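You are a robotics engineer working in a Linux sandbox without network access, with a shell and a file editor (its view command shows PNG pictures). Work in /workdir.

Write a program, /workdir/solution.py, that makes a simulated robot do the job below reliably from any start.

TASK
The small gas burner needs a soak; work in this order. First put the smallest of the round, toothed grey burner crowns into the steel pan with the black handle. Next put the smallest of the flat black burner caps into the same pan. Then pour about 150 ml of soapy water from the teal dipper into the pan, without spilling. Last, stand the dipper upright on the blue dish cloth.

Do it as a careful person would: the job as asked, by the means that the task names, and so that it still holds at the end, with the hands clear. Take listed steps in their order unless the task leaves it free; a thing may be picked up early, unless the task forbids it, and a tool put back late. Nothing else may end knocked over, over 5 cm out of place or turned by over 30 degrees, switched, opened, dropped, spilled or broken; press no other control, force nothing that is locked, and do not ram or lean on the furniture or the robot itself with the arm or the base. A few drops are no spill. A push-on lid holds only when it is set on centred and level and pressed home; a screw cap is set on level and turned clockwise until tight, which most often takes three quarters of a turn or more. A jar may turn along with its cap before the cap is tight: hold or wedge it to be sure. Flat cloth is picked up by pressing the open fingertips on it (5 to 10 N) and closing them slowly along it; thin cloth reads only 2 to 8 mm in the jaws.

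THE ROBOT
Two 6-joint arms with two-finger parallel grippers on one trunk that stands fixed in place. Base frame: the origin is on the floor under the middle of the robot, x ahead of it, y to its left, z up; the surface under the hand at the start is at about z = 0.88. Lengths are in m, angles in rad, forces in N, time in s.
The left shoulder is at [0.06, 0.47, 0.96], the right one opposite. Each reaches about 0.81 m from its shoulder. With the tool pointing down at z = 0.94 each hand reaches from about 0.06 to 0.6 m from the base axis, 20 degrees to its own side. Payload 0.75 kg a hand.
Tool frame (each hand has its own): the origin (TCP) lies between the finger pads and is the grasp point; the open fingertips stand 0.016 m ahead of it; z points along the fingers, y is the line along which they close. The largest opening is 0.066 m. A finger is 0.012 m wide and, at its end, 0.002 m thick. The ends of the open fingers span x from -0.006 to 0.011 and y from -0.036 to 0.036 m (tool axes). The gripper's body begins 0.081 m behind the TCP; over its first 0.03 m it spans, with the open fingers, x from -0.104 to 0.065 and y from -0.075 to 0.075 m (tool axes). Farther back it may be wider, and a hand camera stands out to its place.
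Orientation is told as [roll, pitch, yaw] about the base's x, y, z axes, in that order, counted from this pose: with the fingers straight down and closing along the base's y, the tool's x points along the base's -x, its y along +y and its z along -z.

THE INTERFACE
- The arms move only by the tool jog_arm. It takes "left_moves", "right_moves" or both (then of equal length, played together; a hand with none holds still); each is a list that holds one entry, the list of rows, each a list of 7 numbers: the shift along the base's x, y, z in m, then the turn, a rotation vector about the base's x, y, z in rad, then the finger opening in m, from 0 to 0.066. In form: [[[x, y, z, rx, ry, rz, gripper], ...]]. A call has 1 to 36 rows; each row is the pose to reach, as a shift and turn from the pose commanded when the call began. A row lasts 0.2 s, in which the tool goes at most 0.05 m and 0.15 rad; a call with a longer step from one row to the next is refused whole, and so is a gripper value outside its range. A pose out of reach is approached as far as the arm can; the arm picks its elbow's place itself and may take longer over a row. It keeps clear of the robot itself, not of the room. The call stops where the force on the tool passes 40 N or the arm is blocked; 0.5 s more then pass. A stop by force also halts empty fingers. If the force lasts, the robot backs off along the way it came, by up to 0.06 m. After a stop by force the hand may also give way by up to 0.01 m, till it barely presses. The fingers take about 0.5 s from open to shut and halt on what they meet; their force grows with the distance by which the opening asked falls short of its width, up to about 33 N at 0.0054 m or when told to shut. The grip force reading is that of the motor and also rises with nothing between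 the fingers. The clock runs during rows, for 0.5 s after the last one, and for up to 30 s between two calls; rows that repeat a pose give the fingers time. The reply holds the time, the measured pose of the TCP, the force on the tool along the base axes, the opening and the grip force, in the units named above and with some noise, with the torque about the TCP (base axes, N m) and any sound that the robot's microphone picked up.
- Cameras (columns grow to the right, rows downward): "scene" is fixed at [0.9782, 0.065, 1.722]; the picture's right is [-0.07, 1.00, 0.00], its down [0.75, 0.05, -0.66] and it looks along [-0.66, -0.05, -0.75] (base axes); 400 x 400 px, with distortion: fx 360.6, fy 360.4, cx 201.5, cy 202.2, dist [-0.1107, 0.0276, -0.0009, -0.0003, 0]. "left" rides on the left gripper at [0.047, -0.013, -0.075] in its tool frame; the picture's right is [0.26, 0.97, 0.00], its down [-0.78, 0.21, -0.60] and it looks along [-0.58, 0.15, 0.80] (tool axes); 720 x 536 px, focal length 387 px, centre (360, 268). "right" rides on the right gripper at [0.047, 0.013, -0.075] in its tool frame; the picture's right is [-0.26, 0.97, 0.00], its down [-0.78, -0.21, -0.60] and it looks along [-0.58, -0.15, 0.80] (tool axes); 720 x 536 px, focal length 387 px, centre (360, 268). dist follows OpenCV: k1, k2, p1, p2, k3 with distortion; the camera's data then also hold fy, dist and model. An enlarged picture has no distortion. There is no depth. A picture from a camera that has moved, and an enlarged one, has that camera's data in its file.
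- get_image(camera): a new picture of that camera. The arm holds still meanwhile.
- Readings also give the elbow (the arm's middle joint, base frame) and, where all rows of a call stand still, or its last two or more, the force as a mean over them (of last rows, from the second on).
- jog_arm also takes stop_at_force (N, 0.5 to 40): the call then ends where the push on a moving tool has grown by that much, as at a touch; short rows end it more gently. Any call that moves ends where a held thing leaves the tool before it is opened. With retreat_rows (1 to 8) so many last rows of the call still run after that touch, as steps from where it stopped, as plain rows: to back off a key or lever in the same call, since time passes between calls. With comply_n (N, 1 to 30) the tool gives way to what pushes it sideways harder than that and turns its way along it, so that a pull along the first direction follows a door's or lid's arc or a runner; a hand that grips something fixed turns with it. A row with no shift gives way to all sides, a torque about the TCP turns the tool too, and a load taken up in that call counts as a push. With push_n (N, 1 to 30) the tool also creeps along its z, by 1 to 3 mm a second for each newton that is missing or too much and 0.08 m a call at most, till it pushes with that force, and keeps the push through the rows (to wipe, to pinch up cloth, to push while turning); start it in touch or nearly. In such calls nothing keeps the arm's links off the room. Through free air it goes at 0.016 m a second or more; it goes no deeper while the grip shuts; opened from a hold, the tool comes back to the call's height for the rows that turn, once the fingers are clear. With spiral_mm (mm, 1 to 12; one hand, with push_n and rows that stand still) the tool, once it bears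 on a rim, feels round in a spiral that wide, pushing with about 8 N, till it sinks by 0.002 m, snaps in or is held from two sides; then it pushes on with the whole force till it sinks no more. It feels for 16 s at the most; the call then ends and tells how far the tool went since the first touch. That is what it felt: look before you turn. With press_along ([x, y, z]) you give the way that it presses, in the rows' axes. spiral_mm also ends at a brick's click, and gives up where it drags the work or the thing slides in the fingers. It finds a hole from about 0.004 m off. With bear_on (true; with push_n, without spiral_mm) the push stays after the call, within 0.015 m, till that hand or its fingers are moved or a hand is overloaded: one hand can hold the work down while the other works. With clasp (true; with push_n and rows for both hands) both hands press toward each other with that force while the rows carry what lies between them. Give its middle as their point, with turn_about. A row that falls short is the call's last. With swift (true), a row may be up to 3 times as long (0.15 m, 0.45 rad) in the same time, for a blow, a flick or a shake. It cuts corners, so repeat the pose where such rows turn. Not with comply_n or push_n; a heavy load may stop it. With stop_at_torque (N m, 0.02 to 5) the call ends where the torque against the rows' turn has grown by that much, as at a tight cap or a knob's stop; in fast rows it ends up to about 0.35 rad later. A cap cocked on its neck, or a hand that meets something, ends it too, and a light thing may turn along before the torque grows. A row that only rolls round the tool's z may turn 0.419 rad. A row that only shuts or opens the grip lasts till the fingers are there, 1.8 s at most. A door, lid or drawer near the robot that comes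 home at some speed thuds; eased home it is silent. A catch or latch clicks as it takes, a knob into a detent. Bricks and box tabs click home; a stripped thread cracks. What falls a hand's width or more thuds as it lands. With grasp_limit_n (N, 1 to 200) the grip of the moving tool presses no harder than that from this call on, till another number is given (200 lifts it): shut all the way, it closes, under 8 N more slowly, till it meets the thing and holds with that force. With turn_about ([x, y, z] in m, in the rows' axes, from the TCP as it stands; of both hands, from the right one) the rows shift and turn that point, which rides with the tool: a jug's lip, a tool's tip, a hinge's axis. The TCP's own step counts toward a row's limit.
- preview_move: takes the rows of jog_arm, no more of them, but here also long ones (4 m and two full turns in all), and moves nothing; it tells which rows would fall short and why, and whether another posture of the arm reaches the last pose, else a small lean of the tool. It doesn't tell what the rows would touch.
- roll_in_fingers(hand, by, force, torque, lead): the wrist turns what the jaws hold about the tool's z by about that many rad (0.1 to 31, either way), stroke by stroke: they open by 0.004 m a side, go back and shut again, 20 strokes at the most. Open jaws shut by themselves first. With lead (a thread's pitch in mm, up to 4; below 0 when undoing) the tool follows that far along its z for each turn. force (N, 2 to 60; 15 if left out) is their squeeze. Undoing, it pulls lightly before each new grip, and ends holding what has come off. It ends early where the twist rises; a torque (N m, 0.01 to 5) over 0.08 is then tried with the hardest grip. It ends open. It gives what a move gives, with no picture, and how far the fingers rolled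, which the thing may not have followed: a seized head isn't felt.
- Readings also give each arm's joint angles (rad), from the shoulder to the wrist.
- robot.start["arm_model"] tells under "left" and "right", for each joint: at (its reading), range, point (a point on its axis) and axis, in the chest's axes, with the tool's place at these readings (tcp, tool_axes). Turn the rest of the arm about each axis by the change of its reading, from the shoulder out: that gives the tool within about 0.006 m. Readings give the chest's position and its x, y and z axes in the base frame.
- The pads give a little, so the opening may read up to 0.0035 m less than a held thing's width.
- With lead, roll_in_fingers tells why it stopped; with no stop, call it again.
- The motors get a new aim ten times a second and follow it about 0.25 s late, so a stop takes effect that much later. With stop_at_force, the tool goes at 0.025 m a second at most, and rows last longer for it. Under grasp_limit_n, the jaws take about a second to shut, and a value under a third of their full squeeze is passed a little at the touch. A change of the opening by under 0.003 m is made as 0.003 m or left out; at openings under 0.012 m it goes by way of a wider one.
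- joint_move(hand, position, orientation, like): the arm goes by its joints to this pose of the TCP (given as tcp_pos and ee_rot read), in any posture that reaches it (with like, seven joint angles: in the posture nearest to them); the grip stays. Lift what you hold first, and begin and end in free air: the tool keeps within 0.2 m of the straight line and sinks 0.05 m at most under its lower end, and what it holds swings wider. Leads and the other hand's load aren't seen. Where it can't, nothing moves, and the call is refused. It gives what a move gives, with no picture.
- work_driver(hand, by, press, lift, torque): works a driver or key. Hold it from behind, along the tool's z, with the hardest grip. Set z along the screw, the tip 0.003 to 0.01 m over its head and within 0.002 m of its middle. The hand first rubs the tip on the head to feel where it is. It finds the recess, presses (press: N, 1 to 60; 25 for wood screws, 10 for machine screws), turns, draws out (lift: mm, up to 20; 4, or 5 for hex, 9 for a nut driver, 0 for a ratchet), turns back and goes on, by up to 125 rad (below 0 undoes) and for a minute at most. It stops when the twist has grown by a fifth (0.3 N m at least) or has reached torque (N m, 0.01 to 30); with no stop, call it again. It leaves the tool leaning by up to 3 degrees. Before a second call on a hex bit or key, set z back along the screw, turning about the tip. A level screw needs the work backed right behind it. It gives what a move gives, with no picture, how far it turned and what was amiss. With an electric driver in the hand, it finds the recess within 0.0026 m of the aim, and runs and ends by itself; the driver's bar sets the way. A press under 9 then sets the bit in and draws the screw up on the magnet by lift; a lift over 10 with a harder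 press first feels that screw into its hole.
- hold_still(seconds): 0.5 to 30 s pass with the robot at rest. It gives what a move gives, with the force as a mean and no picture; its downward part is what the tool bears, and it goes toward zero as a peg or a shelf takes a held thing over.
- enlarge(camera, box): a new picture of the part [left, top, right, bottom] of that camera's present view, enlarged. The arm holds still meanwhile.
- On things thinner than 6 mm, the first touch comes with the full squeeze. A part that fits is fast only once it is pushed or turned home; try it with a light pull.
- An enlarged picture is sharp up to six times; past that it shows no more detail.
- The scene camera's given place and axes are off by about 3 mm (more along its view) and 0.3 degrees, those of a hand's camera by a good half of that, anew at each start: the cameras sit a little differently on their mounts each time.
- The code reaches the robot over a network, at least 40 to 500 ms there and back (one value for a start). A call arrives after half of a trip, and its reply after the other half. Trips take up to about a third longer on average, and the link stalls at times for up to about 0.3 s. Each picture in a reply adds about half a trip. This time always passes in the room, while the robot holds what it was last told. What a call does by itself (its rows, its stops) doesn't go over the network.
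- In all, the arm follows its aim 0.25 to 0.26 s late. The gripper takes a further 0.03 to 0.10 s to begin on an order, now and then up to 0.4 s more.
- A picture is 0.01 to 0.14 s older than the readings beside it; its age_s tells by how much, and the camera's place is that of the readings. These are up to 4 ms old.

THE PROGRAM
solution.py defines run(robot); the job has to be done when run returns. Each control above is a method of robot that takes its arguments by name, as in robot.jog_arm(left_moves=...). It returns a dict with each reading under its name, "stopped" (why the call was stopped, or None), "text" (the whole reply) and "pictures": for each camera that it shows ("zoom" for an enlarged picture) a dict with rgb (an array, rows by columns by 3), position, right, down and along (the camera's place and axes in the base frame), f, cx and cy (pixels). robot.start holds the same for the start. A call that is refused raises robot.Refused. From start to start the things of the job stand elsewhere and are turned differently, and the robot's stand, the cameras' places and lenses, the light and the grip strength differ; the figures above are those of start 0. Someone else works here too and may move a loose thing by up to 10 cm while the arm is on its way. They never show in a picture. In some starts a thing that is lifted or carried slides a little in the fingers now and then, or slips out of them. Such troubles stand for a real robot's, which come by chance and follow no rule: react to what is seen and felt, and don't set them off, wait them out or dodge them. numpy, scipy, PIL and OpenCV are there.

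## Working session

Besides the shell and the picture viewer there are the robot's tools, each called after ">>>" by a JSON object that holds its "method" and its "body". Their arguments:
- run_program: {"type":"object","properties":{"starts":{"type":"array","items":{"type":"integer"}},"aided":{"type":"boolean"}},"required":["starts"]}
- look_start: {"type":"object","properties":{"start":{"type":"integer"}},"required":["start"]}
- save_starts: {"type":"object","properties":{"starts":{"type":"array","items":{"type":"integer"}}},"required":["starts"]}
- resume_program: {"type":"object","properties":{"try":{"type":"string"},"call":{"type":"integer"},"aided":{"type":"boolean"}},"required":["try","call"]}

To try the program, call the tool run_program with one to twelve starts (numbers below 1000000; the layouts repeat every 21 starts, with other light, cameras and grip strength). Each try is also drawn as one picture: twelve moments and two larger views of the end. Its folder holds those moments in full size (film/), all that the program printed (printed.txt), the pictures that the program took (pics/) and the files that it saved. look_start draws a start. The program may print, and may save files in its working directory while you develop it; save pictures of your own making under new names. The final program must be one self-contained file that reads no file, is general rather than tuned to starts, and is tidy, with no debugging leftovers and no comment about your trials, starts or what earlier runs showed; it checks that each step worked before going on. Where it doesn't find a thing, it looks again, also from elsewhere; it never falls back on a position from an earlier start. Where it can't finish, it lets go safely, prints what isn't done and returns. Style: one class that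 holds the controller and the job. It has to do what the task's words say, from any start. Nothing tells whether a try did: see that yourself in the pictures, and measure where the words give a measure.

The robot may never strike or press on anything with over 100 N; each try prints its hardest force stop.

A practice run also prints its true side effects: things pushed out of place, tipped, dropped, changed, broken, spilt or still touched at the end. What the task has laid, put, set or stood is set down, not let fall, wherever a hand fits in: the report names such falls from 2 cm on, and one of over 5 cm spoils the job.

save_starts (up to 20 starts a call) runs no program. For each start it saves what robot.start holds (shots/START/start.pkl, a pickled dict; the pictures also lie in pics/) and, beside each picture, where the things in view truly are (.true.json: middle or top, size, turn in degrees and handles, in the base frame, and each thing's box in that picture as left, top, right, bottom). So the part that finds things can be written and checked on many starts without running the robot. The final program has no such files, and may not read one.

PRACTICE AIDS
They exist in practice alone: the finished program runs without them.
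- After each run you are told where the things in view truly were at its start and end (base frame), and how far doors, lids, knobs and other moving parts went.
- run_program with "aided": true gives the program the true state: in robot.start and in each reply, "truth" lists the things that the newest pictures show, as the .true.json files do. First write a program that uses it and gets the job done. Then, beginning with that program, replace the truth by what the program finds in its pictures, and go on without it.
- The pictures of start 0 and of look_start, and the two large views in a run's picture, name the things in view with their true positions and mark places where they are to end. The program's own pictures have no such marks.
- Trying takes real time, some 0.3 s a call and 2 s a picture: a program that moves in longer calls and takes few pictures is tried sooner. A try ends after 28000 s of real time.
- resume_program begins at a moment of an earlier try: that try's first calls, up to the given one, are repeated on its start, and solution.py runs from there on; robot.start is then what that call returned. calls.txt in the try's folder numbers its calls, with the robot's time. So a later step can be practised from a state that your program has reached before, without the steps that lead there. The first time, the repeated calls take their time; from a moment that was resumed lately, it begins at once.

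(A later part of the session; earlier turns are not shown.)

View /tmp/m0.png

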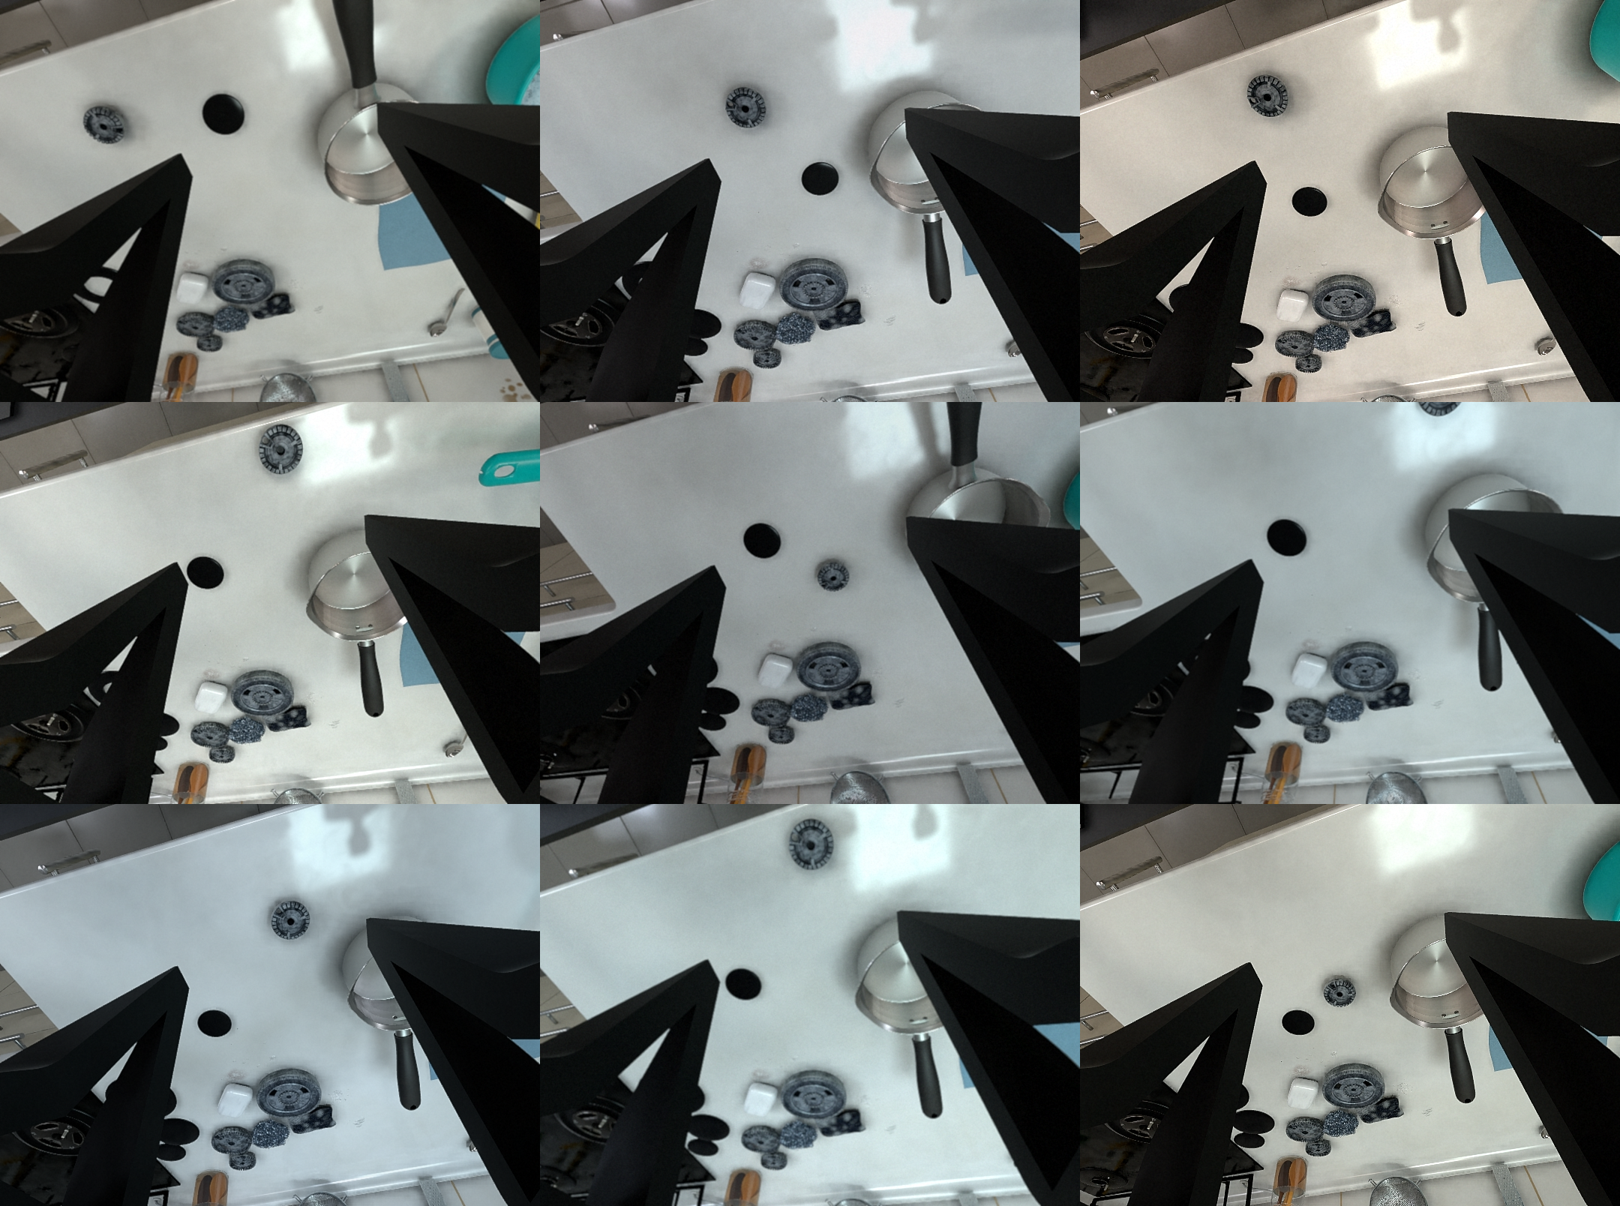

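View /tmp/m1.png

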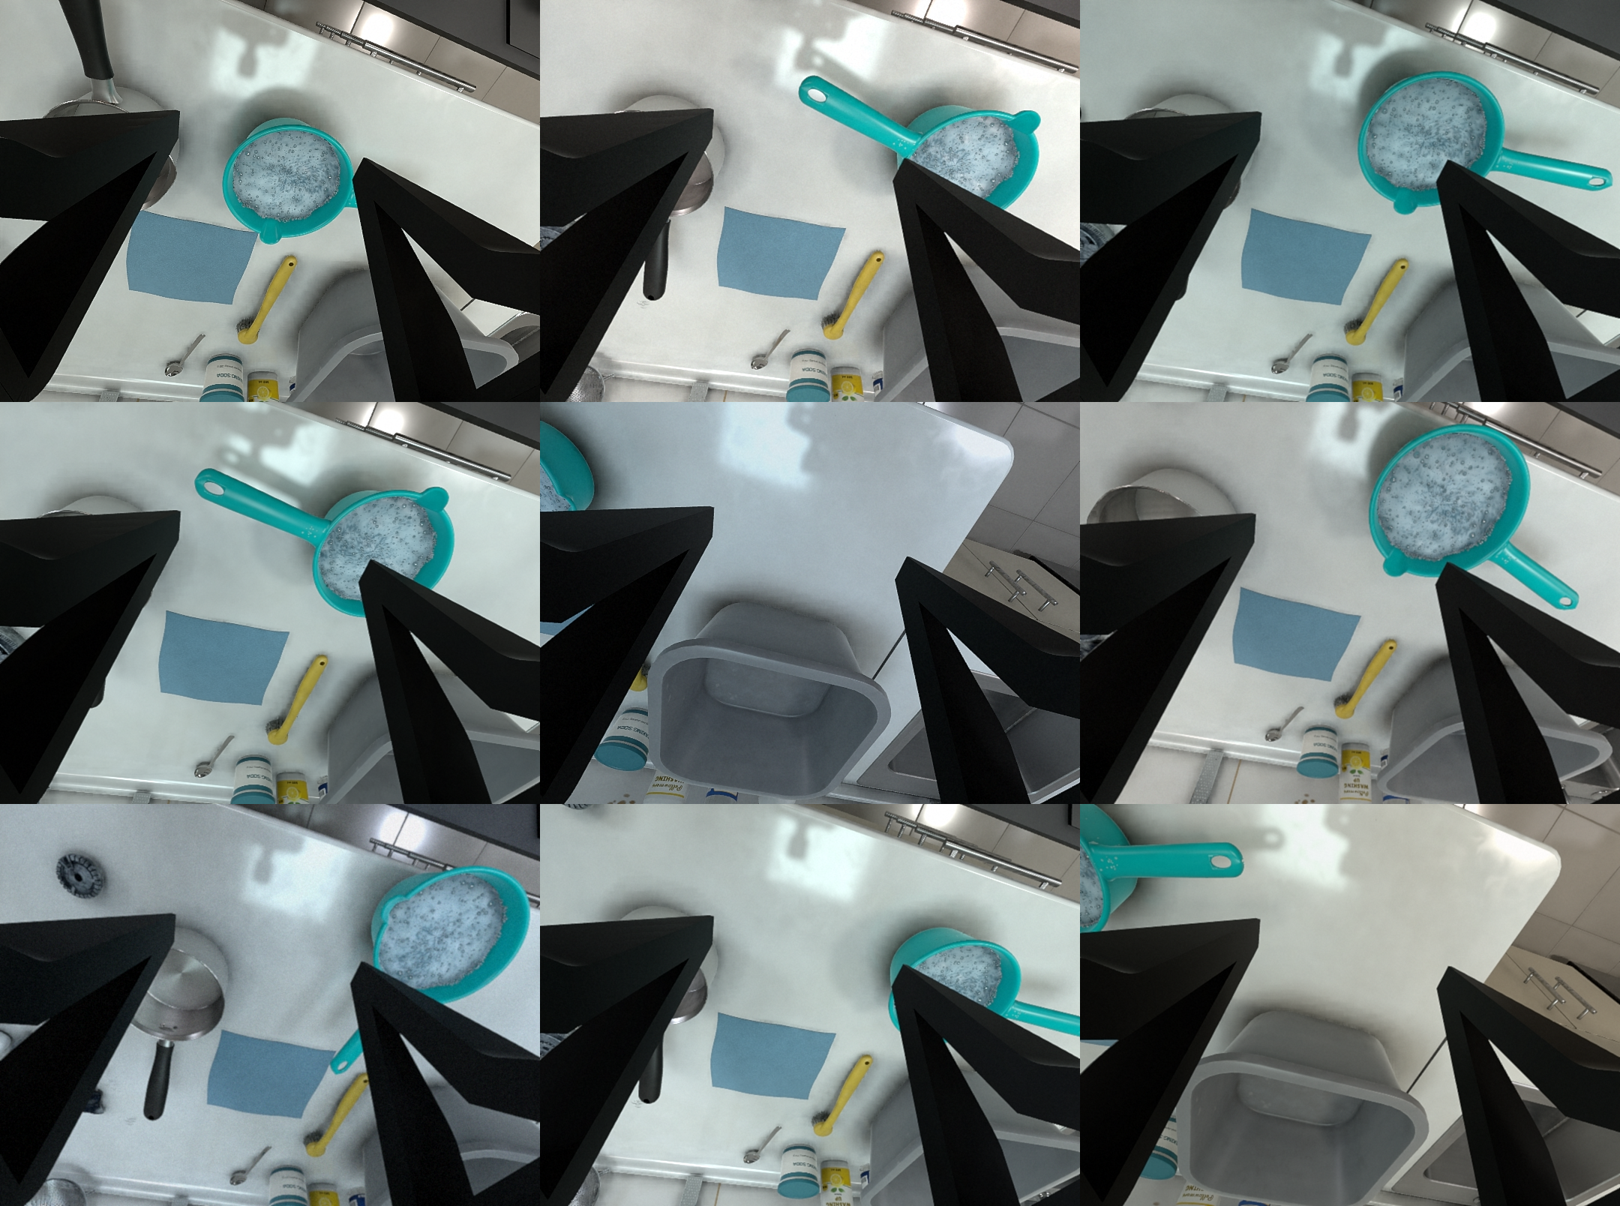

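```bash
mkdir -p /workdir/dev; cd /workdir; cat > dev/base.py <<'EOF'
import numpy as np, pickle, cv2, os
from scipy.spatial.transform import Rotation as Rot
R0=np.diag([-1.,1.,-1.])
def rpy(r,p,y): return Rot.from_euler('xyz',[r,p,y]).as_matrix()@R0
class B:
    def __init__(s,robot):
        s.r=robot; s.last=robot.start; s.log=[('start',{},robot.start)]; s.grip={'left':.066,'right':.066}
    def call(s,name,**k):
        out=getattr(s.r,name)(**k)
        s.log.append((name,k,out))
        if 'left_tcp_pos' in out: s.last=out
        return out
    def pose(s,h):
        return np.array(s.last[h+'_tcp_pos']), rpy(*s.last[h+'_ee_rot'])
    def go(s,h,p,R,grip=None,step=.04,turn=.12,**k):
        p0,Ra=s.pose(h)
        if grip is not None: s.grip[h]=grip
        d=np.array(p)-p0; w=Rot.from_matrix(R@Ra.T).as_rotvec()
        n=int(max(1,np.ceil(np.linalg.norm(d)/step),np.ceil(np.linalg.norm(w)/turn)))
        rows=[[*map(float,d*(i+1)/n),*map(float,w*(i+1)/n),s.grip[h]] for i in range(n)]
        return s.call('jog_arm',**{h+'_moves':[rows]},**k)
    def save(s): pickle.dump(s.log,open('log.pkl','wb'))
EOF
cat dev/base.py > solution.py; cat >> solution.py <<'EOF'
def proj(c,P):
    d=np.array(P)-c['position']; z=d@c['along']
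    return c['cx']+c['f']*(d@c['right'])/z, c['cy']+c['f']*(d@c['down'])/z
def run(robot):
    b=B(robot)
    print(os.getcwd(), os.listdir('.'))
    print(robot.start.keys()); print(robot.start['truth'])
    T={t['name']:t for t in robot.start['truth']}
    for n in ['water dipper','milk pan','small burner crown','small burner cap']:
        l,t,r,bt=T[n]['box'] if 0 else (0,0,0,0)
        u,v=proj(robot.start['pictures']['scene'],T[n]['centre'])
        w=60 if n[0]!='s' else 33
        o=b.call('enlarge',camera='scene',box=[int(u-w),int(v-w),int(u+w),int(v+w)])
        print(o['text'], o.keys(), {k:(v if k!='rgb' else v.shape) for k,v in o['pictures']['zoom'].items()})
    o=b.go('left',[0.33,0.22,1.17],rpy(0,0,0)); print(o['text'], o['pictures'].keys())
    o=b.call('get_image',camera='left'); print(o['text'], o.get('truth'))
    for (p,R) in [([0.39,0.22,1.12],rpy(0,0.5,0)),([0.37,0.32,1.10],rpy(0,0,-1.47)),([0.37,0.32,1.03],rpy(0,0,-1.47)),([0.37,0.30,1.10],rpy(0,0,0)),([0.3,0.4,1.15],rpy(0,0,0))]:
        o=b.go('left',p,R); print(p,o['left_tcp_pos'],o['left_ee_rot'],o['left_force'],o['left_torque'],o['time_s'])
        o=b.go('left',p,R); print(p,o['left_tcp_pos'],o['left_ee_rot'],o['left_force'],o['left_torque'],o['time_s'])
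        o=b.call('get_image',camera='left')
    for (p,R) in [([0.40,-0.02,1.12],rpy(0,0.3,0)),([0.33,-0.175,1.0],rpy(0,0,0)),([0.344,-0.175,0.93],rpy(0,0,0)),([0.30,-0.317,1.0],rpy(0,0,0)),([0.314,-0.317,0.94],rpy(0,0,0)),([0.5,-0.3,1.15],rpy(0,0,0))]:
        o=b.go('right',p,R); print(p,o['right_tcp_pos'],o['right_ee_rot'],o['right_force'],o['right_torque'],o['time_s'])
        o=b.go('right',p,R); print(p,o['right_tcp_pos'],o['right_ee_rot'],o['right_force'],o['right_torque'],o['time_s'])
        o=b.call('get_image',camera='right')
    b.save()
EOF
```

```text
(no output)
```

>>> {"method": "run_program", "body": {"starts": [0], "aided": true}}

```text
start 0: the program ran to its end; ended at 35 s after 39 calls; force stops 0; side effects: none; picture: runs/003_start0/film.png
truly, at the start (base frame, m): small burner crown middle [0.314, -0.317, 0.89], turned 63.0 degrees; milk pan middle [0.342, -0.009, 0.929], turned -171.0 degrees; small burner cap middle [0.344, -0.175, 0.882], turned -70.0 degrees; water dipper middle [0.38, 0.265, 0.925], turned 96.0 degrees; dish cloth middle [0.628, 0.113, 0.881], its own corners [[0.521, 0.21, 0.881], [0.529, 0.013, 0.881], [0.728, 0.02, 0.881], [0.72, 0.217, 0.881]], 100% lying open
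truly, at the end (base frame, m): small burner crown middle [0.314, -0.317, 0.89], turned 63.0 degrees; milk pan middle [0.342, -0.009, 0.929], turned -171.0 degrees; small burner cap middle [0.344, -0.175, 0.882], turned -70.0 degrees; water dipper middle [0.38, 0.265, 0.925], turned 96.0 degrees; dish cloth middle [0.628, 0.113, 0.881], its own corners [[0.521, 0.21, 0.881], [0.529, 0.013, 0.881], [0.728, 0.02, 0.881], [0.72, 0.217, 0.881]], 100% lying open; soap bar middle [0.659, -0.357, 0.893], turned -36.0 degrees; wok burner crown middle [0.672, -0.253, 0.891], turned -90.0 degrees; wok burner ring middle [0.615, -0.528, 0.883], turned -90.0 degrees; scouring sponge middle [0.774, -0.224, 0.89]; steel wool scourer middle [0.786, -0.318, 0.896]; large burner crown middle [0.795, -0.406, 0.889], turned -153.0 degrees; large burner cap middle [0.738, -0.513, 0.882], turned -90.0 degrees; top drawer middle [0.467, 0.375, 0.756], slid to 0.0 (shut 0.0, open 0.475); washing up bowl middle [0.685, 0.505, 0.955], turned 0.0 degrees
truly, parts that move: top drawer slides from 0 (shut) to 475 (open) mm: 0 at the start, 0 to 0 on the way, 0 at the end
0.728, 0.02, 0.881], [0.72, 0.217, 0.881]], 'lies_open': 1.0}]
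[0.39, 0.22, 1.12] [0.365, 0.2244, 1.1437] [-0.019, 0.297, 0.004] [-18.5, 11.3, -16.8] [-0.41, -0.67, 0.23] 4.1
[0.39, 0.22, 1.12] [0.3669, 0.2237, 1.1418] [-0.026, 0.305, 0.004] [-15.0, 8.6, -13.6] [-0.57, -0.88, 0.3] 5.0
[0.37, 0.32, 1.1] [0.3722, 0.3192, 1.0927] [-0.03, 0.019, -1.47] [14.0, -7.9, 8.0] [0.15, 0.32, 0.0] 8.5
[0.37, 0.32, 1.1] [0.3706, 0.3209, 1.1002] [-0.002, 0.002, -1.469] [12.9, -6.5, 8.7] [0.27, 0.25, 0.05] 9.4
[0.37, 0.32, 1.03] [0.369, 0.3214, 1.0326] [0.005, -0.003, -1.469] [12.0, -5.2, 4.0] [0.2, 0.18, -0.04] 10.8
[0.37, 0.32, 1.03] [0.3683, 0.3207, 1.0305] [0.005, -0.005, -1.473] [10.6, -3.8, 5.2] [0.25, 0.29, 0.04] 11.7
[0.37, 0.3, 1.1] [0.3689, 0.3013, 1.1038] [0.025, -0.007, -0.005] [-12.2, 6.8, -9.6] [-0.08, -0.38, -0.01] 15.2
[0.37, 0.3, 1.1] [0.3693, 0.2985, 1.1038] [0.003, -0.005, 0.0] [0.0, -0.6, 7.0] [0.28, 0.24, -0.01] 16.1
[0.3, 0.4, 1.15] [0.306, 0.3978, 1.1437] [0.002, 0.014, 0.002] [10.9, -4.8, 6.5] [-0.01, -0.33, 0.08] 17.9
[0.3, 0.4, 1.15] [0.299, 0.4005, 1.1484] [-0.004, 0.014, 0.006] [6.4, -3.1, -0.2] [0.04, -0.41, 0.1] 18.7
[0.4, -0.02, 1.12] [0.2941, -0.0924, 1.1572] [-0.002, 0.061, -0.002] [-10.7, -16.4, -12.4] [0.06, -0.1, -0.08] 20.1
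[0.4, -0.02, 1.12] [0.2955, -0.0918, 1.1557] [0.0, 0.07, -0.002] [-13.7, -18.7, -14.8] [-0.18, 0.03, -0.07] 21.0
[0.33, -0.175, 1.0] [0.3307, -0.1732, 0.9901] [-0.016, 0.023, 0.002] [11.9, 14.4, 2.8] [-0.06, 0.18, -0.06] 23.0
[0.33, -0.175, 1.0] [0.3306, -0.1755, 0.9988] [0.005, -0.002, 0.002] [11.1, 13.6, 2.8] [-0.11, 0.24, -0.01] 23.9
[0.344, -0.175, 0.93] [0.3423, -0.1756, 0.9455] [0.023, -0.024, -0.002] [1.8, 2.9, 6.5] [-0.11, 0.24, -0.01] 25.2
[0.344, -0.175, 0.93] [0.3442, -0.177, 0.9282] [-0.005, -0.002, -0.002] [-3.1, -2.2, 3.8] [-0.31, 0.17, 0.01] 26.1
[0.3, -0.317, 1.0] [0.3023, -0.3143, 0.9947] [-0.009, 0.01, 0.002] [11.8, 8.6, 2.6] [0.09, -0.29, -0.02] 28.1
[0.3, -0.317, 1.0] [0.2999, -0.3176, 0.9998] [0.0, 0.003, 0.002] [10.6, 8.1, 1.0] [0.13, -0.33, 0.06] 29.0
[0.314, -0.317, 0.94] [0.3125, -0.3189, 0.9491] [0.012, -0.014, -0.004] [1.5, 2.3, 6.3] [-0.18, 0.18, 0.02] 30.4
[0.314, -0.317, 0.94] [0.3145, -0.3169, 0.9383] [0.004, -0.005, -0.003] [2.2, -0.3, 6.5] [-0.05, 0.33, -0.03] 31.3
[0.5, -0.3, 1.15] [0.4951, -0.2988, 1.1366] [-0.007, 0.019, 0.005] [-20.1, -7.8, -12.1] [0.05, -0.14, -0.04] 33.9
[0.5, -0.3, 1.15] [0.5013, -0.2972, 1.1326] [-0.006, 0.014, 0.005] [14.8, 6.9, 5.0] [-0.05, 0.28, 0.02] 35.0
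```

```bash
cd /workdir; ls runs/003_start0 runs/003_start0/pics; head -c 5000 runs/003_start0/printed.txt; cat runs/003_start0/calls.txt | head -20
```

```text
runs/003_start0:
calls.txt
film
film.png
log.pkl
pics
printed.txt
solution.py

runs/003_start0/pics:
000_left.json
000_left.png
000_right.json
000_right.png
000_scene.json
000_scene.png
001_zoom.json
001_zoom.png
002_zoom.json
002_zoom.png
003_zoom.json
003_zoom.png
004_zoom.json
004_zoom.png
006_left.json
006_left.png
009_left.json
009_left.png
013_left.json
013_left.png
017_left.json
017_left.png
021_left.json
021_left.png
024_left.json
024_left.png
027_right.json
027_right.png
031_right.json
031_right.png
034_right.json
034_right.png
038_right.json
038_right.png
042_right.json
042_right.png
045_right.json
045_right.png
/workdir/runs/003_start0 ['.link', 'solution.py', 'printed.txt', 'pics']
dict_keys(['stopped', 'text', 'time_s', 'left_tcp_pos', 'left_ee_rot', 'left_force', 'left_torque', 'left_finger_gap', 'left_grip_force', 'left_joint angles', 'left_elbow', 'right_tcp_pos', 'right_ee_rot', 'right_force', 'right_torque', 'right_finger_gap', 'right_grip_force', 'right_joint angles', 'right_elbow', 'chest position', 'chest axes', 'truth', 'pictures', 'arm_model'])
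[{'name': 'small burner crown', 'centre': [0.314, -0.317, 0.89], 'size': [0.047, 0.047, 0.02], 'yaw': 63.0, 'tilt': 0, 'foot_top_z': [0.88, 0.9]}, {'name': 'milk pan', 'centre': [0.342, -0.009, 0.929], 'size': [0.288, 0.145, 0.098], 'yaw': -171.0, 'tilt': 0, 'foot_top_z': [0.88, 0.978], 'handles': [[0.259, -0.025, 0.956]]}, {'name': 'small burner cap', 'centre': [0.344, -0.175, 0.882], 'size': [0.054, 0.054, 0.005], 'yaw': -70.0, 'tilt': 0, 'foot_top_z': [0.88, 0.885]}, {'name': 'water dipper', 'centre': [0.38, 0.265, 0.925], 'size': [0.282, 0.162, 0.091], 'yaw': 96.0, 'tilt': 0, 'foot_top_z': [0.88, 0.971], 'handles': [[0.367, 0.333, 0.962]]}, {'name': 'dish cloth', 'centre': [0.628, 0.113, 0.881], 'corners': [[0.728, 0.02, 0.881], [0.72, 0.217, 0.881], [0.521, 0.21, 0.881], [0.529, 0.013, 0.881]], 'top_z': 0.883, 'own_corners': [[0.521, 0.21, 0.881], [0.529, 0.013, 0.881], [0.728, 0.02, 0.881], [0.72, 0.217, 0.881]], 'lies_open': 1.0}]
3.23 times; it has an f, cx and cy of its own dict_keys(['stopped', 'text', '3.23 times; it has an f, cx and cy of its own', 'truth', 'pictures']) {'position': array([0.9782, 0.065 , 1.722 ]), 'right': array([-0.0696,  0.9976,  0.    ]), 'down': array([ 0.7487,  0.0522, -0.6608]), 'along': array([-0.6592, -0.046 , -0.7505]), 'f': 1164.0, 'cx': -89.0, 'cy': 93.9, 'age_s': 0.115, 'rgb': (400, 400, 3)}
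3.30 times; it has an f, cx and cy of its own dict_keys(['stopped', 'text', '3.30 times; it has an f, cx and cy of its own', 'truth', 'pictures']) {'position': array([0.9782, 0.065 , 1.722 ]), 'right': array([-0.0696,  0.9976,  0.    ]), 'down': array([ 0.7487,  0.0522, -0.6608]), 'along': array([-0.6592, -0.046 , -0.7505]), 'f': 1191.7, 'cx': 235.0, 'cy': 150.2, 'age_s': 0.12, 'rgb': (400, 400, 3)}
5.85 times; it has an f, cx and cy of its own dict_keys(['stopped', 'text', '5.85 times; it has an f, cx and cy of its own', 'truth', 'pictures']) {'position': array([0.9782, 0.065 , 1.722 ]), 'right': array([-0.0696,  0.9976,  0.    ]), 'down': array([ 0.7487,  0.0522, -0.6608]), 'along': array([-0.6592, -0.046 , -0.7505]), 'f': 2109.1, 'cx': 867.4, 'cy': 134.9, 'age_s': 0.124, 'rgb': (400, 400, 3)}
5.96 times; it has an f, cx and cy of its own dict_keys(['stopped', 'text', '5.96 times; it has an f, cx and cy of its own', 'truth', 'pictures']) {'position': array([0.9782, 0.065 , 1.722 ]), 'right': array([-0.0696,  0.9976,  0.    ]), 'down': array([ 0.7487,  0.0522, -0.6608]), 'along': array([-0.6592, -0.046 , -0.7505]), 'f': 2150.4, 'cx': 599.7, 'cy': 62.0, 'age_s': 0.118, 'rgb': (400, 400, 3)}
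time_s: 2.3
left_tcp_pos: [0.3322, 0.2163, 1.1628]
left_ee_rot: [0.014, 0.018, 0.0]
left_force: [14.4, -13.9, 14.0]
left_torque: [0.3, 0.16, 0.06]
left_finger_gap: 0.0659
left_grip_force: 0.1
left_joint angles: [0.75, 0.133, 0.0, 1.052, 0.002, 1.979, 0.749]
left_elbow: [0.1318, 0.403, 1.2499]
right_tcp_pos: [0.2681, -0.1106, 1.165]
right_ee_rot: [-0.01, 0.007, 0.0]
right_force: [-6.4, -11.0, -11.6]
right_torque: [0.24, -0.22, -0.06]
right_finger_gap: 0.0659
right_grip_force: 0.0
right_joint angles: [1.045, 0.325, 0.0, 0.763, 0.002, 2.066, 1.045]
right_elbow: [0.1359, -0.3382, 1.2248]
left joints allow a turn about the tool's z of: [3.665, -2.269]
chest position: [0.0001, -0.0002, 0.96]
chest axes: [[1.0, 0.0, 0.0], [0.0, 1.0, 0.0], [0.0, 0.0, 1.0]] dict_keys([])
taken [{'name': 'small burner crown', 'centre': [0.314, -0.317, 0.89], 'size': [0.047, 0.047, 0.02], 'yaw': 63.0, 'tilt': 0, 'foot_top_z': [0.88, 0.9]}, {'name': 'milk pan', 'centre': [0.342, -0.009, 0.929], 'size': [0.288, 0.145, 0.098], 'yaw': -171.0, 'tilt': 0, 'foot_top_z': [0.88, 0.978], 'handles': [[0.259, -0.025, 0.956]]}, {'name': 'small burner cap', 'centre': [0.344, -0.175, 0.882], 'size': [0.054, 0.054, 0.005], 'yaw': -70.0, 'tilt': 0, 'foot_top_z': [0.88, 0.885]}, {'name': 'water dipper', 'centre': [0.38, 0.265, 0.925], 'size': [0.282, 0.162, 0.091], 'yaw': 96.0, 'tilt': 0, 'foot_top_z': [0.88, 0.971], 'handles': [[0.367, 0.333, 0.962]]}, {'name': 'dish cloth', 'centre': [0.628, 0.113, 0.881], 'corners': [[0.728, 0.02, 0.881], [0.72, 0.217, 0.881], [0.521, 0.21, 0.881], [0.529, 0.013, 0.881]], 'top_z': 0.883, 'own_corners': [[0.521, 0.21, 0.881], [0.529, 0.013, 0.881], [0.728, 0.02, 0.881], [0.72, 0.217, 0.881]], 'lies_open': 1.0}]
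[0.39, 0.22, 1.12] [0.365, 0.2244, 1.1437] [-0.019, 0.297, 0.004] [-18.5, 11.3, -16.8] [-0.41, -0.67, 0.23] 4.1
[0.39, 0.22, 1.12] [0.3669, 0.2237, 1.1418] [-0.026, 0.305, 0.004] [-15.0, 8.6, -13.6] [-0.57, -0.88, 0.3] 5.0
[0.37, 0.32, 1.1] [0.3722, 1 0.1 s enlarge
2 0.4 s enlarge
3 0.7 s enlarge
4 0.9 s enlarge
5 2.3 s jog_arm
6 2.5 s get_image
7 4.1 s jog_arm
8 5.0 s jog_arm
9 5.1 s get_image
10 8.5 s jog_arm
11 9.4 s jog_arm
12 9.6 s get_image
13 10.8 s jog_arm
14 11.7 s jog_arm
15 11.8 s get_image
16 15.2 s jog_arm
17 16.1 s jog_arm
18 16.3 s get_image
19 17.9 s jog_arm
20 18.7 s jog_arm
```

```bash
cd /workdir; cat > dev/mont.py <<'EOF'
import sys
from PIL import Image, ImageDraw
def mont(files,out,cols=3,w=None):
    ims=[Image.open(f).convert('RGB') for f in files]
    w=w or max(i.width for i in ims)
    ims=[i.resize((w,int(i.height*w/i.width))) for i in ims]
    h=max(i.height for i in ims)
    rows=(len(ims)+cols-1)//cols
    W=Image.new('RGB',(w*cols,h*rows))
    for k,(i,f) in enumerate(zip(ims,files)):
        ImageDraw.Draw(i).text((3,3),'/'.join(f.split('/')[-3:]).replace('/pics',''),fill=(255,0,0))
        W.paste(i,((k%cols)*w,(k//cols)*h))
    W.save(out)
if __name__=='__main__':
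    mont(sys.argv[4:],sys.argv[1],int(sys.argv[2]),int(sys.argv[3]))
EOF
python3 dev/mont.py /tmp/a.png 4 400 runs/003_start0/pics/*zoom.png; python3 dev/mont.py /tmp/b.png 3 600 runs/003_start0/pics/0{06,09,13,17,21,24}_left.png runs/003_start0/pics/0{27,31,34,38,42,45}_right.png
```

```text
(no output)
```

View /tmp/a.png

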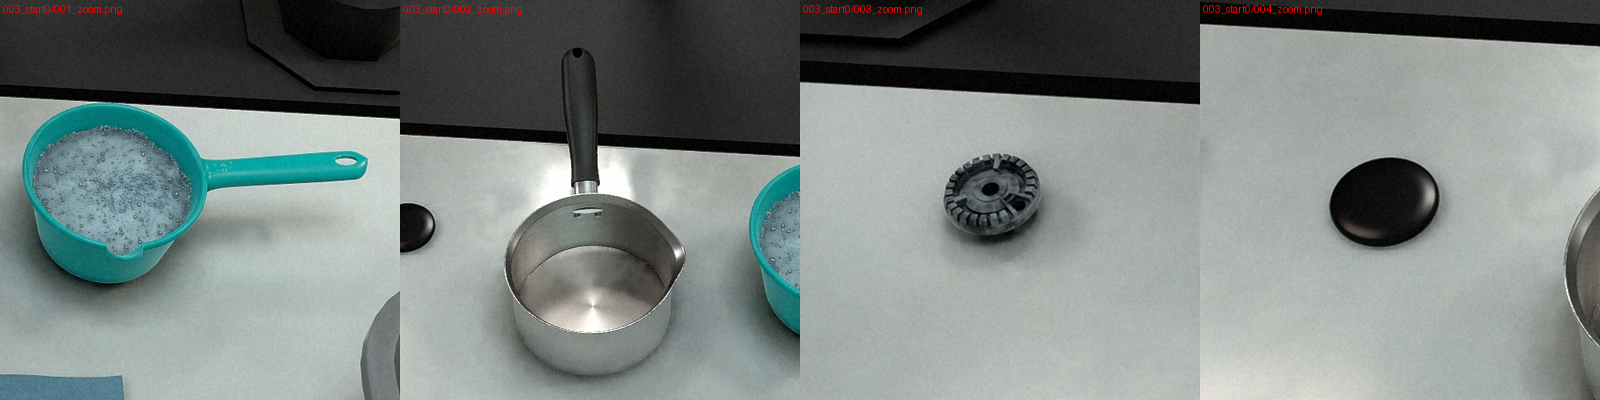

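View /tmp/b.png

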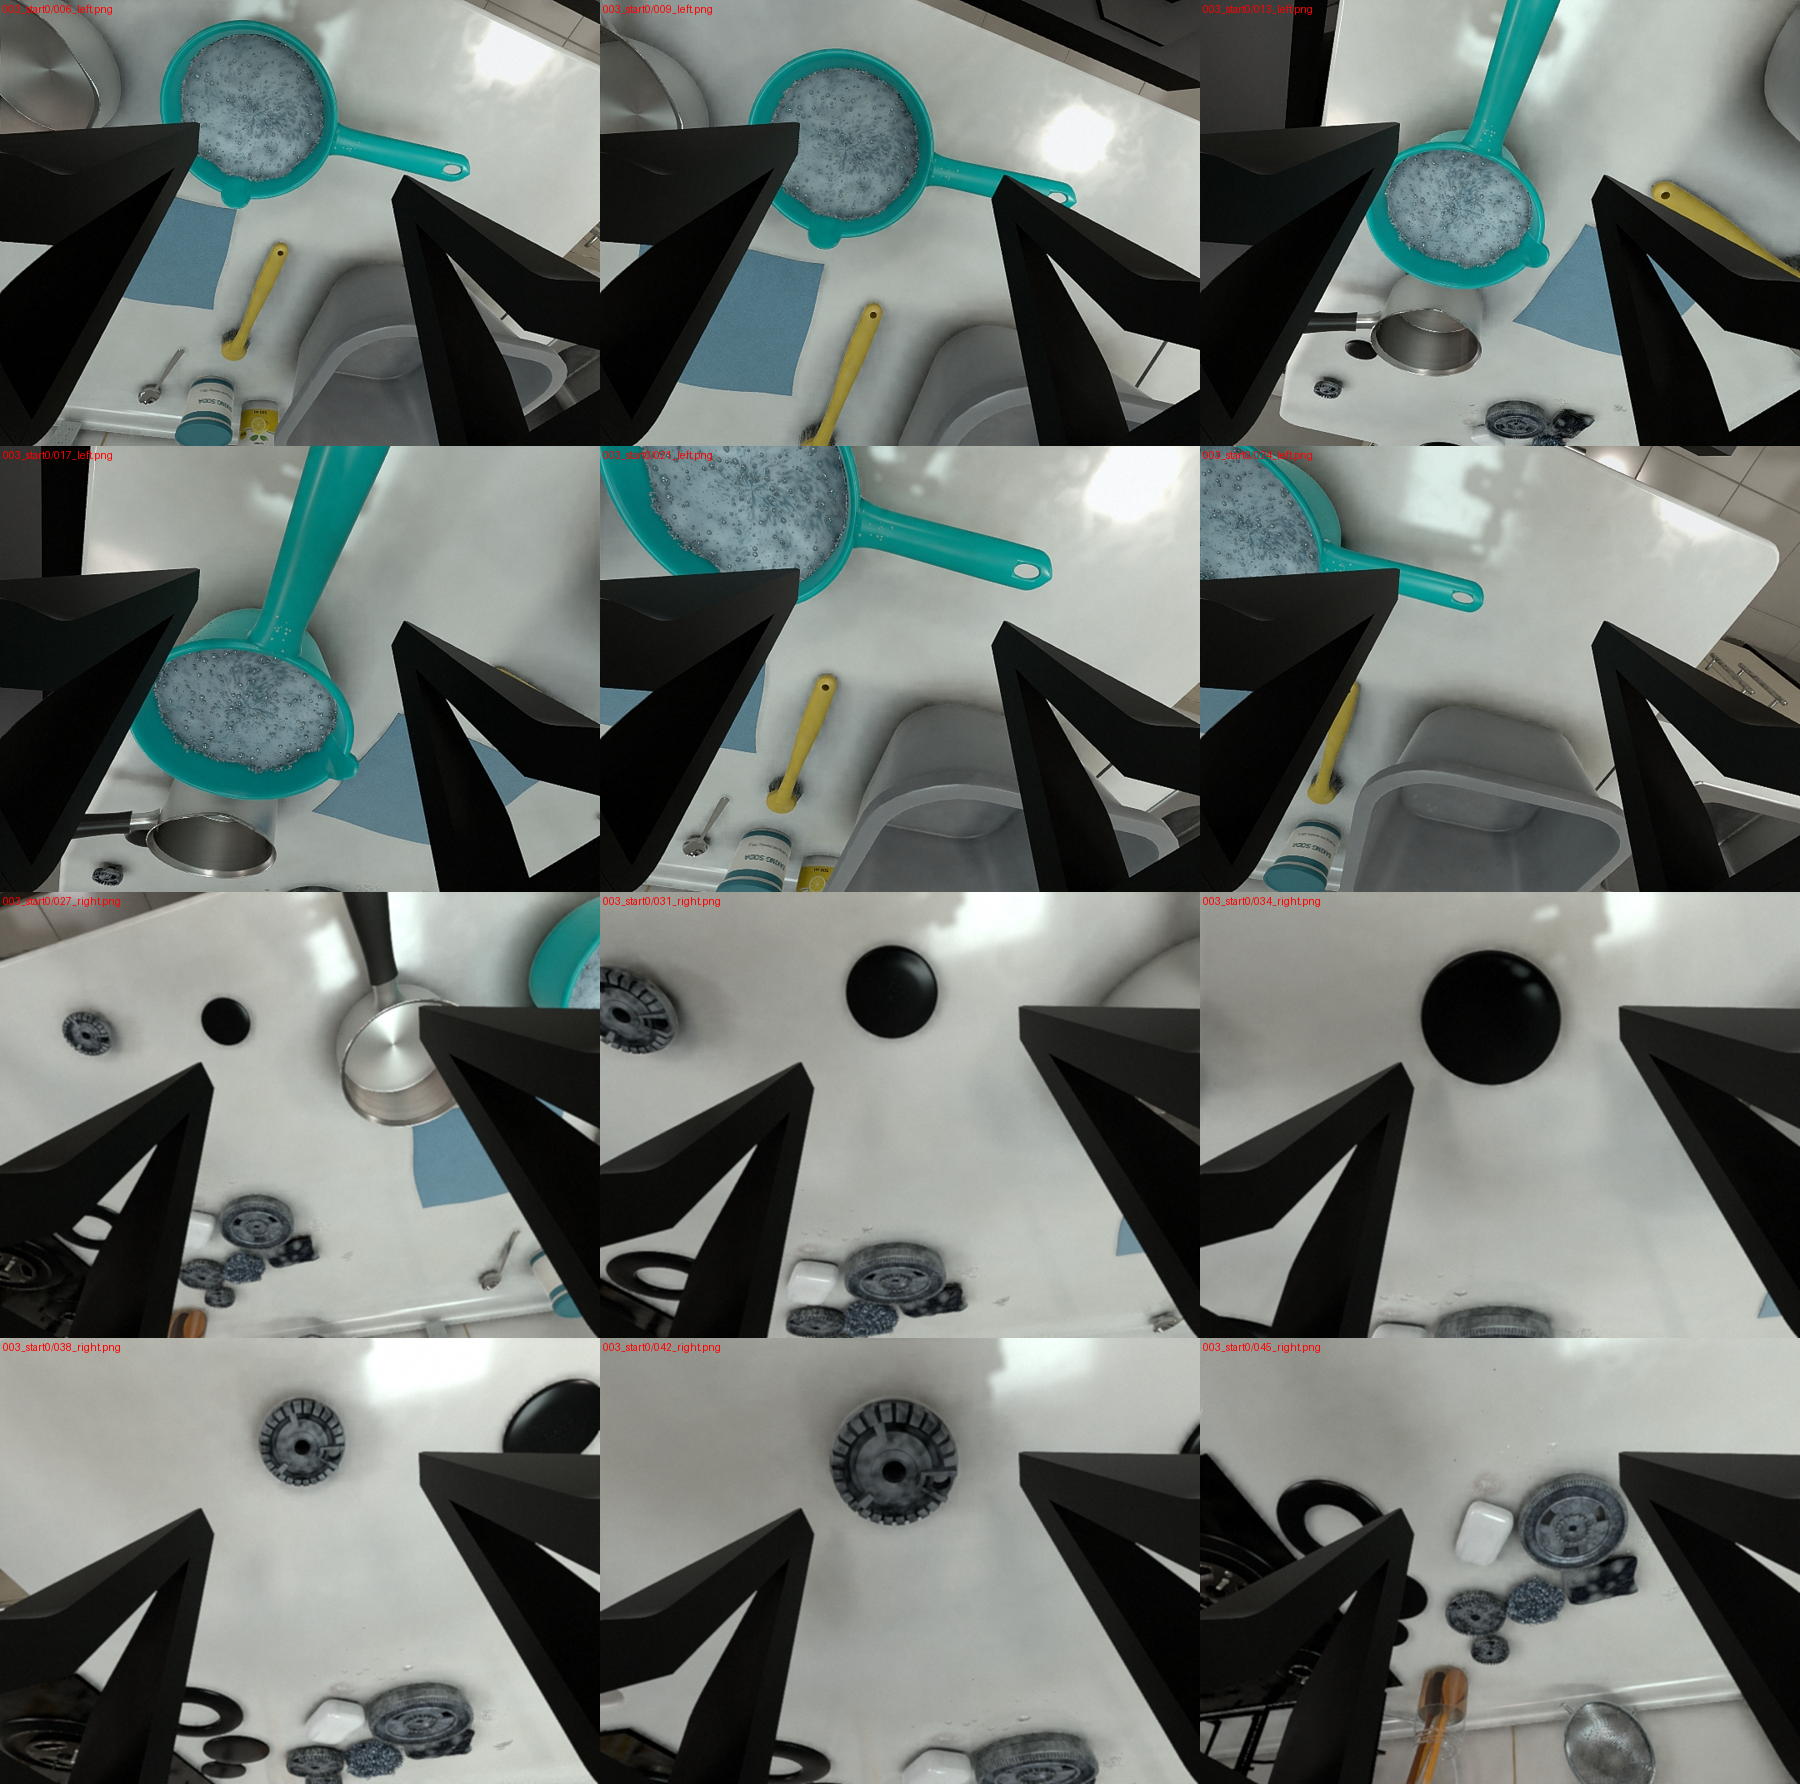

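```bash
cd /workdir; cat > dev/kin.py <<'EOF'
import numpy as np
from scipy.spatial.transform import Rotation as Rot
from scipy.optimize import least_squares
R0=np.diag([-1.,1.,-1.])
def rpy(r,p,y): return Rot.from_euler('xyz',[r,p,y]).as_matrix()@R0
def rv(w): return Rot.from_rotvec(w).as_matrix()
class Arm:
    def __init__(s,start,h):
        m=start['arm_model'][h]; s.idx=[0,1,3,4,5,6]
        c=np.array(start['chest position'])
        s.at=np.array(m['at'])[s.idx]; s.rng=np.array(m['range'])[s.idx]
        s.pt=np.array(m['point'])[s.idx]+c; s.ax=np.array(m['axis'])[s.idx]; s.ax/=np.linalg.norm(s.ax,axis=1)[:,None]
        s.tcp=np.array(m['tcp'])+c; s.R=Rot.from_matrix(np.array(m['tool_axes']).T).as_matrix()
    def fk(s,q,jac=False):
        R=np.eye(3);t=np.zeros(3);A=[];P=[]
        for a,p,d in zip(s.ax,s.pt,q-s.at):
            A.append(R@a);P.append(R@p+t)
            r=rv(a*d); t=t+R@(p-r@p); R=R@r
        p=R@s.tcp+t
        if jac:
            A=np.array(A);P=np.array(P)
            return p,R@s.R,np.vstack([np.cross(A,p-P).T,A.T]),P
        return p,R@s.R
    def ik(s,p,R,q):
        q=np.array(q,float)
        for i in range(60):
            pp,RR,J,_=s.fk(q,True)
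            e=np.r_[p-pp,.2*Rot.from_matrix(R@RR.T).as_rotvec()]
            if np.linalg.norm(e)<1e-5: break
            J=J*np.array([1,1,1,.2,.2,.2])[:,None]
            d=np.linalg.solve(J.T@J+1e-5*np.eye(6),J.T@e)
            q=q+d*min(1,.4/np.abs(d).max())
        return q,np.linalg.norm(e)
    def margin(s,q): return np.minimum(q-s.rng[:,0],s.rng[:,1]-q)
EOF
cat > dev/t1.py <<'EOF'
import pickle,json,sys
sys.path.insert(0,'dev')
from kin import *
np.set_printoptions(precision=3,suppress=True,linewidth=160)
L=pickle.load(open('runs/003_start0/log.pkl','rb'))
st=L[0][2]
A={h:Arm(st,h) for h in ['left','right']}
for n,k,o in L:
    if n=='jog_arm':
        h='left' if 'left_moves' in k else 'right'
        q=np.array(o[h+'_joint angles'])[A[h].idx]
        p,R=A[h].fk(q)
        print(h,q,(p-o[h+'_tcp_pos'])*1000,Rot.from_matrix(R@rpy(*o[h+'_ee_rot']).T).as_rotvec(),o['stopped'], [l for l in o['text'].split('\n') if not l.startswith(('left_','right_','time','chest'))])
def proj(c,P,w,t):
    d=(np.array(P)-c['position']-t)@rv(w); z=d@c['along']
    return np.stack([c['cx']+c['f']*(d@c['right'])/z, c['cy']+c['f']*(d@c['down'])/z],-1)
a=np.linspace(0,6.283,60)
for i in range(21):
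    s=pickle.load(open(f'shots/{i}/start.pkl','rb'))
    for h in ['right']:
        c=s['pictures'][h]
        T=[t for t in json.load(open(f'shots/{i}/pics/000_{h}.true.json'))['things'] if 'box' in t and (t['name'].startswith(('small','wok')) or t['name']=='dish cloth')]
        def res(x):
            r=[]
            for t in T:
                if 'corners' in t: P=np.array(t['corners'])
                else:
                    P=np.vstack([np.c_[t['centre'][0]+t['size'][0]/2*np.cos(a),t['centre'][1]+t['size'][0]/2*np.sin(a),0*a+z] for z in t['foot_top_z']])
                u=proj(c,P,x[:3],x[3:]); b=np.r_[u.min(0),u.max(0)]
                tb=np.array(t['box']); ok=(tb>0)&(tb<[719,535,719,535])
                r+=list((b-tb)[ok])
            return np.r_[r,x[3:]*50]
        f=least_squares(res,np.zeros(6),loss='soft_l1')
        print(i,h,len(T),np.degrees(f.x[:3]),f.x[3:]*1000,np.std(f.fun).round(1))
EOF
python3 dev/t1.py
```

```text
left [0.75  0.133 1.052 0.002 1.979 0.749] [ 0.102 -0.522 -0.091] [-0.    -0.001 -0.001] None ["left joints allow a turn about the tool's z of: [3.665, -2.269]"]
left [0.586 0.349 0.836 0.222 2.183 0.7  ] [ 0.324 -0.343 -0.149] [-0.001 -0.     0.001] None ['left hand out of reach, approached as far as the arm can: row 4 (row 4: joint 5 at its end (1 is at the shoulder); short by 0.011 m and 0.087 rad)', "left joints allow a turn about the tool's z of: [3.665, -2.269]"]
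left [0.581 0.356 0.833 0.232 2.183 0.698] [-0.075 -0.2    0.05 ] [-0.001  0.    -0.002] None ['left hand out of reach, approached as far as the arm can: row 1 (row 1: joint 5 at its end (1 is at the shoulder); short by 0.015 m and 0.087 rad)', "left joints allow a turn about the tool's z of: [3.665, -2.269]"]
left [ 0.45  -0.012  1.478 -0.002  1.712 -1.019] [ 0.509 -0.092 -0.168] [0.001 0.    0.002] None ["left joints allow a turn about the tool's z of: [1.92, -4.014]"]
left [ 0.447 -0.04   1.484  0.     1.7   -1.023] [ 0.211 -0.166  0.205] [-0.002 -0.    -0.   ] None ["left joints allow a turn about the tool's z of: [1.92, -4.014]"]
left [ 0.449 -0.054  1.726  0.     1.464 -1.023] [-0.077 -0.521  0.203] [-0.001  0.    -0.002] None ["left joints allow a turn about the tool's z of: [1.92, -4.014]"]
left [ 0.45  -0.054  1.735  0.     1.456 -1.023] [ 0.037  0.081 -0.382] [0.002 0.001 0.001] None ["left joints allow a turn about the tool's z of: [1.92, -4.014]"]
left [ 0.513 -0.01   1.438 -0.024  1.721  0.503] [ 0.271 -0.133 -0.14 ] [-0.001  0.001 -0.001] None ["left joints allow a turn about the tool's z of: [3.491, -2.443]"]
left [ 0.51  -0.01   1.438 -0.003  1.712  0.508] [-0.073 -0.904 -0.2  ] [-0.001  0.001 -0.001] None ["left joints allow a turn about the tool's z of: [3.491, -2.443]"]
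left [ 0.284 -0.295  1.599  0.002  1.852  0.286] [ 0.032 -0.18   0.091] [ 0. -0.  0.] None ["left joints allow a turn about the tool's z of: [3.316, -2.618]"]
left [ 0.278 -0.316  1.6    0.007  1.869  0.283] [ 0.057 -0.281  0.457] [ 0.001 -0.002 -0.002] None ["left joints allow a turn about the tool's z of: [3.316, -2.618]"]
right [0.993 0.524 0.459 0.063 2.192 1.03 ] [ 0.282  0.124 -0.29 ] [ 0.001 -0.     0.   ] None ['right hand out of reach, approached as far as the arm can: row 2 (row 2: joint 5 at its end (1 is at the shoulder); short by 0.031 m and 0.052 rad)', "right joints allow a turn about the tool's z of: [1.92, -4.014]"]
right [0.988 0.529 0.456 0.073 2.194 1.03 ] [-0.228 -0.25  -0.182] [ 0.    -0.     0.001] None ['right hand out of reach, approached as far as the arm can: row 1 (row 1: joint 5 at its end (1 is at the shoulder); short by 0.03 m and 0.052 rad)', "right joints allow a turn about the tool's z of: [1.92, -4.014]"]
right [0.829 0.18  1.574 0.005 1.415 0.826] [ 0.233 -0.087 -0.061] [-0.001 -0.002 -0.001] None ["right joints allow a turn about the tool's z of: [2.094, -3.84]"]
right [0.826 0.148 1.588 0.002 1.401 0.822] [ 0.419 -0.347 -0.069] [-0.    -0.     0.001] None ["right joints allow a turn about the tool's z of: [2.094, -3.84]"]
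right [ 0.806  0.199  1.702 -0.002  1.21   0.808] [ 0.372 -0.767 -0.255] [-0.002  0.001 -0.   ] None ["right joints allow a turn about the tool's z of: [2.094, -3.84]"]
right [ 0.803  0.241  1.703 -0.003  1.201  0.805] [-0.16   0.023 -0.349] [0.001 0.002 0.   ] None ["right joints allow a turn about the tool's z of: [2.269, -3.84]"]
right [ 0.571 -0.197  2.009  0.     1.344  0.569] [ 0.327 -0.164 -0.388] [ 0.001  0.001 -0.001] None ["right joints allow a turn about the tool's z of: [2.443, -3.491]"]
right [ 0.564 -0.22   2.014  0.003  1.353  0.562] [ 0.125 -0.204 -0.337] [-0.     0.002 -0.001] None ["right joints allow a turn about the tool's z of: [2.443, -3.491]"]
right [ 0.538 -0.15   2.119  0.003  1.154  0.538] [ 0.147 -0.018  0.227] [-0.    -0.001  0.002] None ["right joints allow a turn about the tool's z of: [2.443, -3.491]"]
right [ 0.541 -0.117  2.124  0.002  1.129  0.543] [ 0.233  0.047 -0.058] [ 0.  0. -0.] None ["right joints allow a turn about the tool's z of: [2.443, -3.491]"]
right [0.375 0.616 0.368 0.002 2.178 0.37 ] [0.191 0.262 0.232] [ 0.001 -0.     0.   ] None ['right hand out of reach, approached as far as the arm can: row 8 (row 8: joint 5 at its end (1 is at the shoulder); short by 0.007 m and 0.0 rad)', "right joints allow a turn about the tool's z of: [2.618, -3.316]"]
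right [0.374 0.654 0.311 0.002 2.19  0.367] [-0.221  0.43   0.346] [ 0.003 -0.002  0.002] None ['right hand out of reach, approached as far as the arm can: row 1 (row 1: joint 5 at its end (1 is at the shoulder); short by 0.012 m and 0.017 rad)', "right joints allow a turn about the tool's z of: [2.618, -3.316]"]
0 right 3 [-1.194 -6.729  3.588] [-41.744  15.462 -20.906] 4.6
1 right 3 [-14.977  -8.95    3.089] [-68.378  86.507 -65.62 ] 7.6
2 right 3 [ 0.859 -2.862  2.081] [-32.631  -3.227 -13.312] 8.6
3 right 3 [3.109 1.504 2.602] [  5.847 -18.366  15.6  ] 13.8
4 right 3 [-20.217 -24.23   -3.385] [ -91.022  103.683 -180.808] 24.8
5 right 3 [-11.347  -8.332   2.037] [-42.234  58.095 -46.818] 16.9
6 right 3 [ 2.667 -0.03   1.454] [-13.866   6.902   3.881] 23.6
7 right 3 [-10.237  -6.594   1.373] [-39.427  41.007 -58.719] 7.6
8 right 3 [ 1.357 -3.565  1.119] [-32.73   -7.278  10.519] 17.0
9 right 3 [1.989 1.008 1.164] [ 1.169 -8.865 17.503] 17.0
10 right 3 [1.028 1.429 4.685] [  1.573 -12.249  10.814] 10.0
11 right 3 [-8.079 -8.017  6.261] [-53.377   1.229 -91.962] 9.4
12 right 3 [-17.797  -4.047   2.135] [-25.846  88.859 -52.283] 27.1
13 right 3 [4.817 3.584 2.957] [  1.889 -12.121  29.614] 20.6
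14 right 3 [-10.756  -5.439   1.832] [-51.236  77.057 -36.253] 14.4
15 right 2 [ 2.861 -0.244  3.42 ] [ -6.952 -14.269 -13.035] 0.8
16 right 3 [-12.606 -20.577   2.811] [ -64.631   31.981 -135.836] 3.4
17 right 3 [-16.062 -15.722   2.212] [-104.825   82.964 -106.041] 6.4
18 right 3 [-2.307 -4.415  8.862] [-57.492  15.394 -14.561] 5.4
19 right 3 [-17.486 -11.183   0.175] [-39.598  94.483 -76.42 ] 30.2
20 right 3 [-15.854  -9.243  -3.255] [-11.458  60.786 -47.331] 31.1
```

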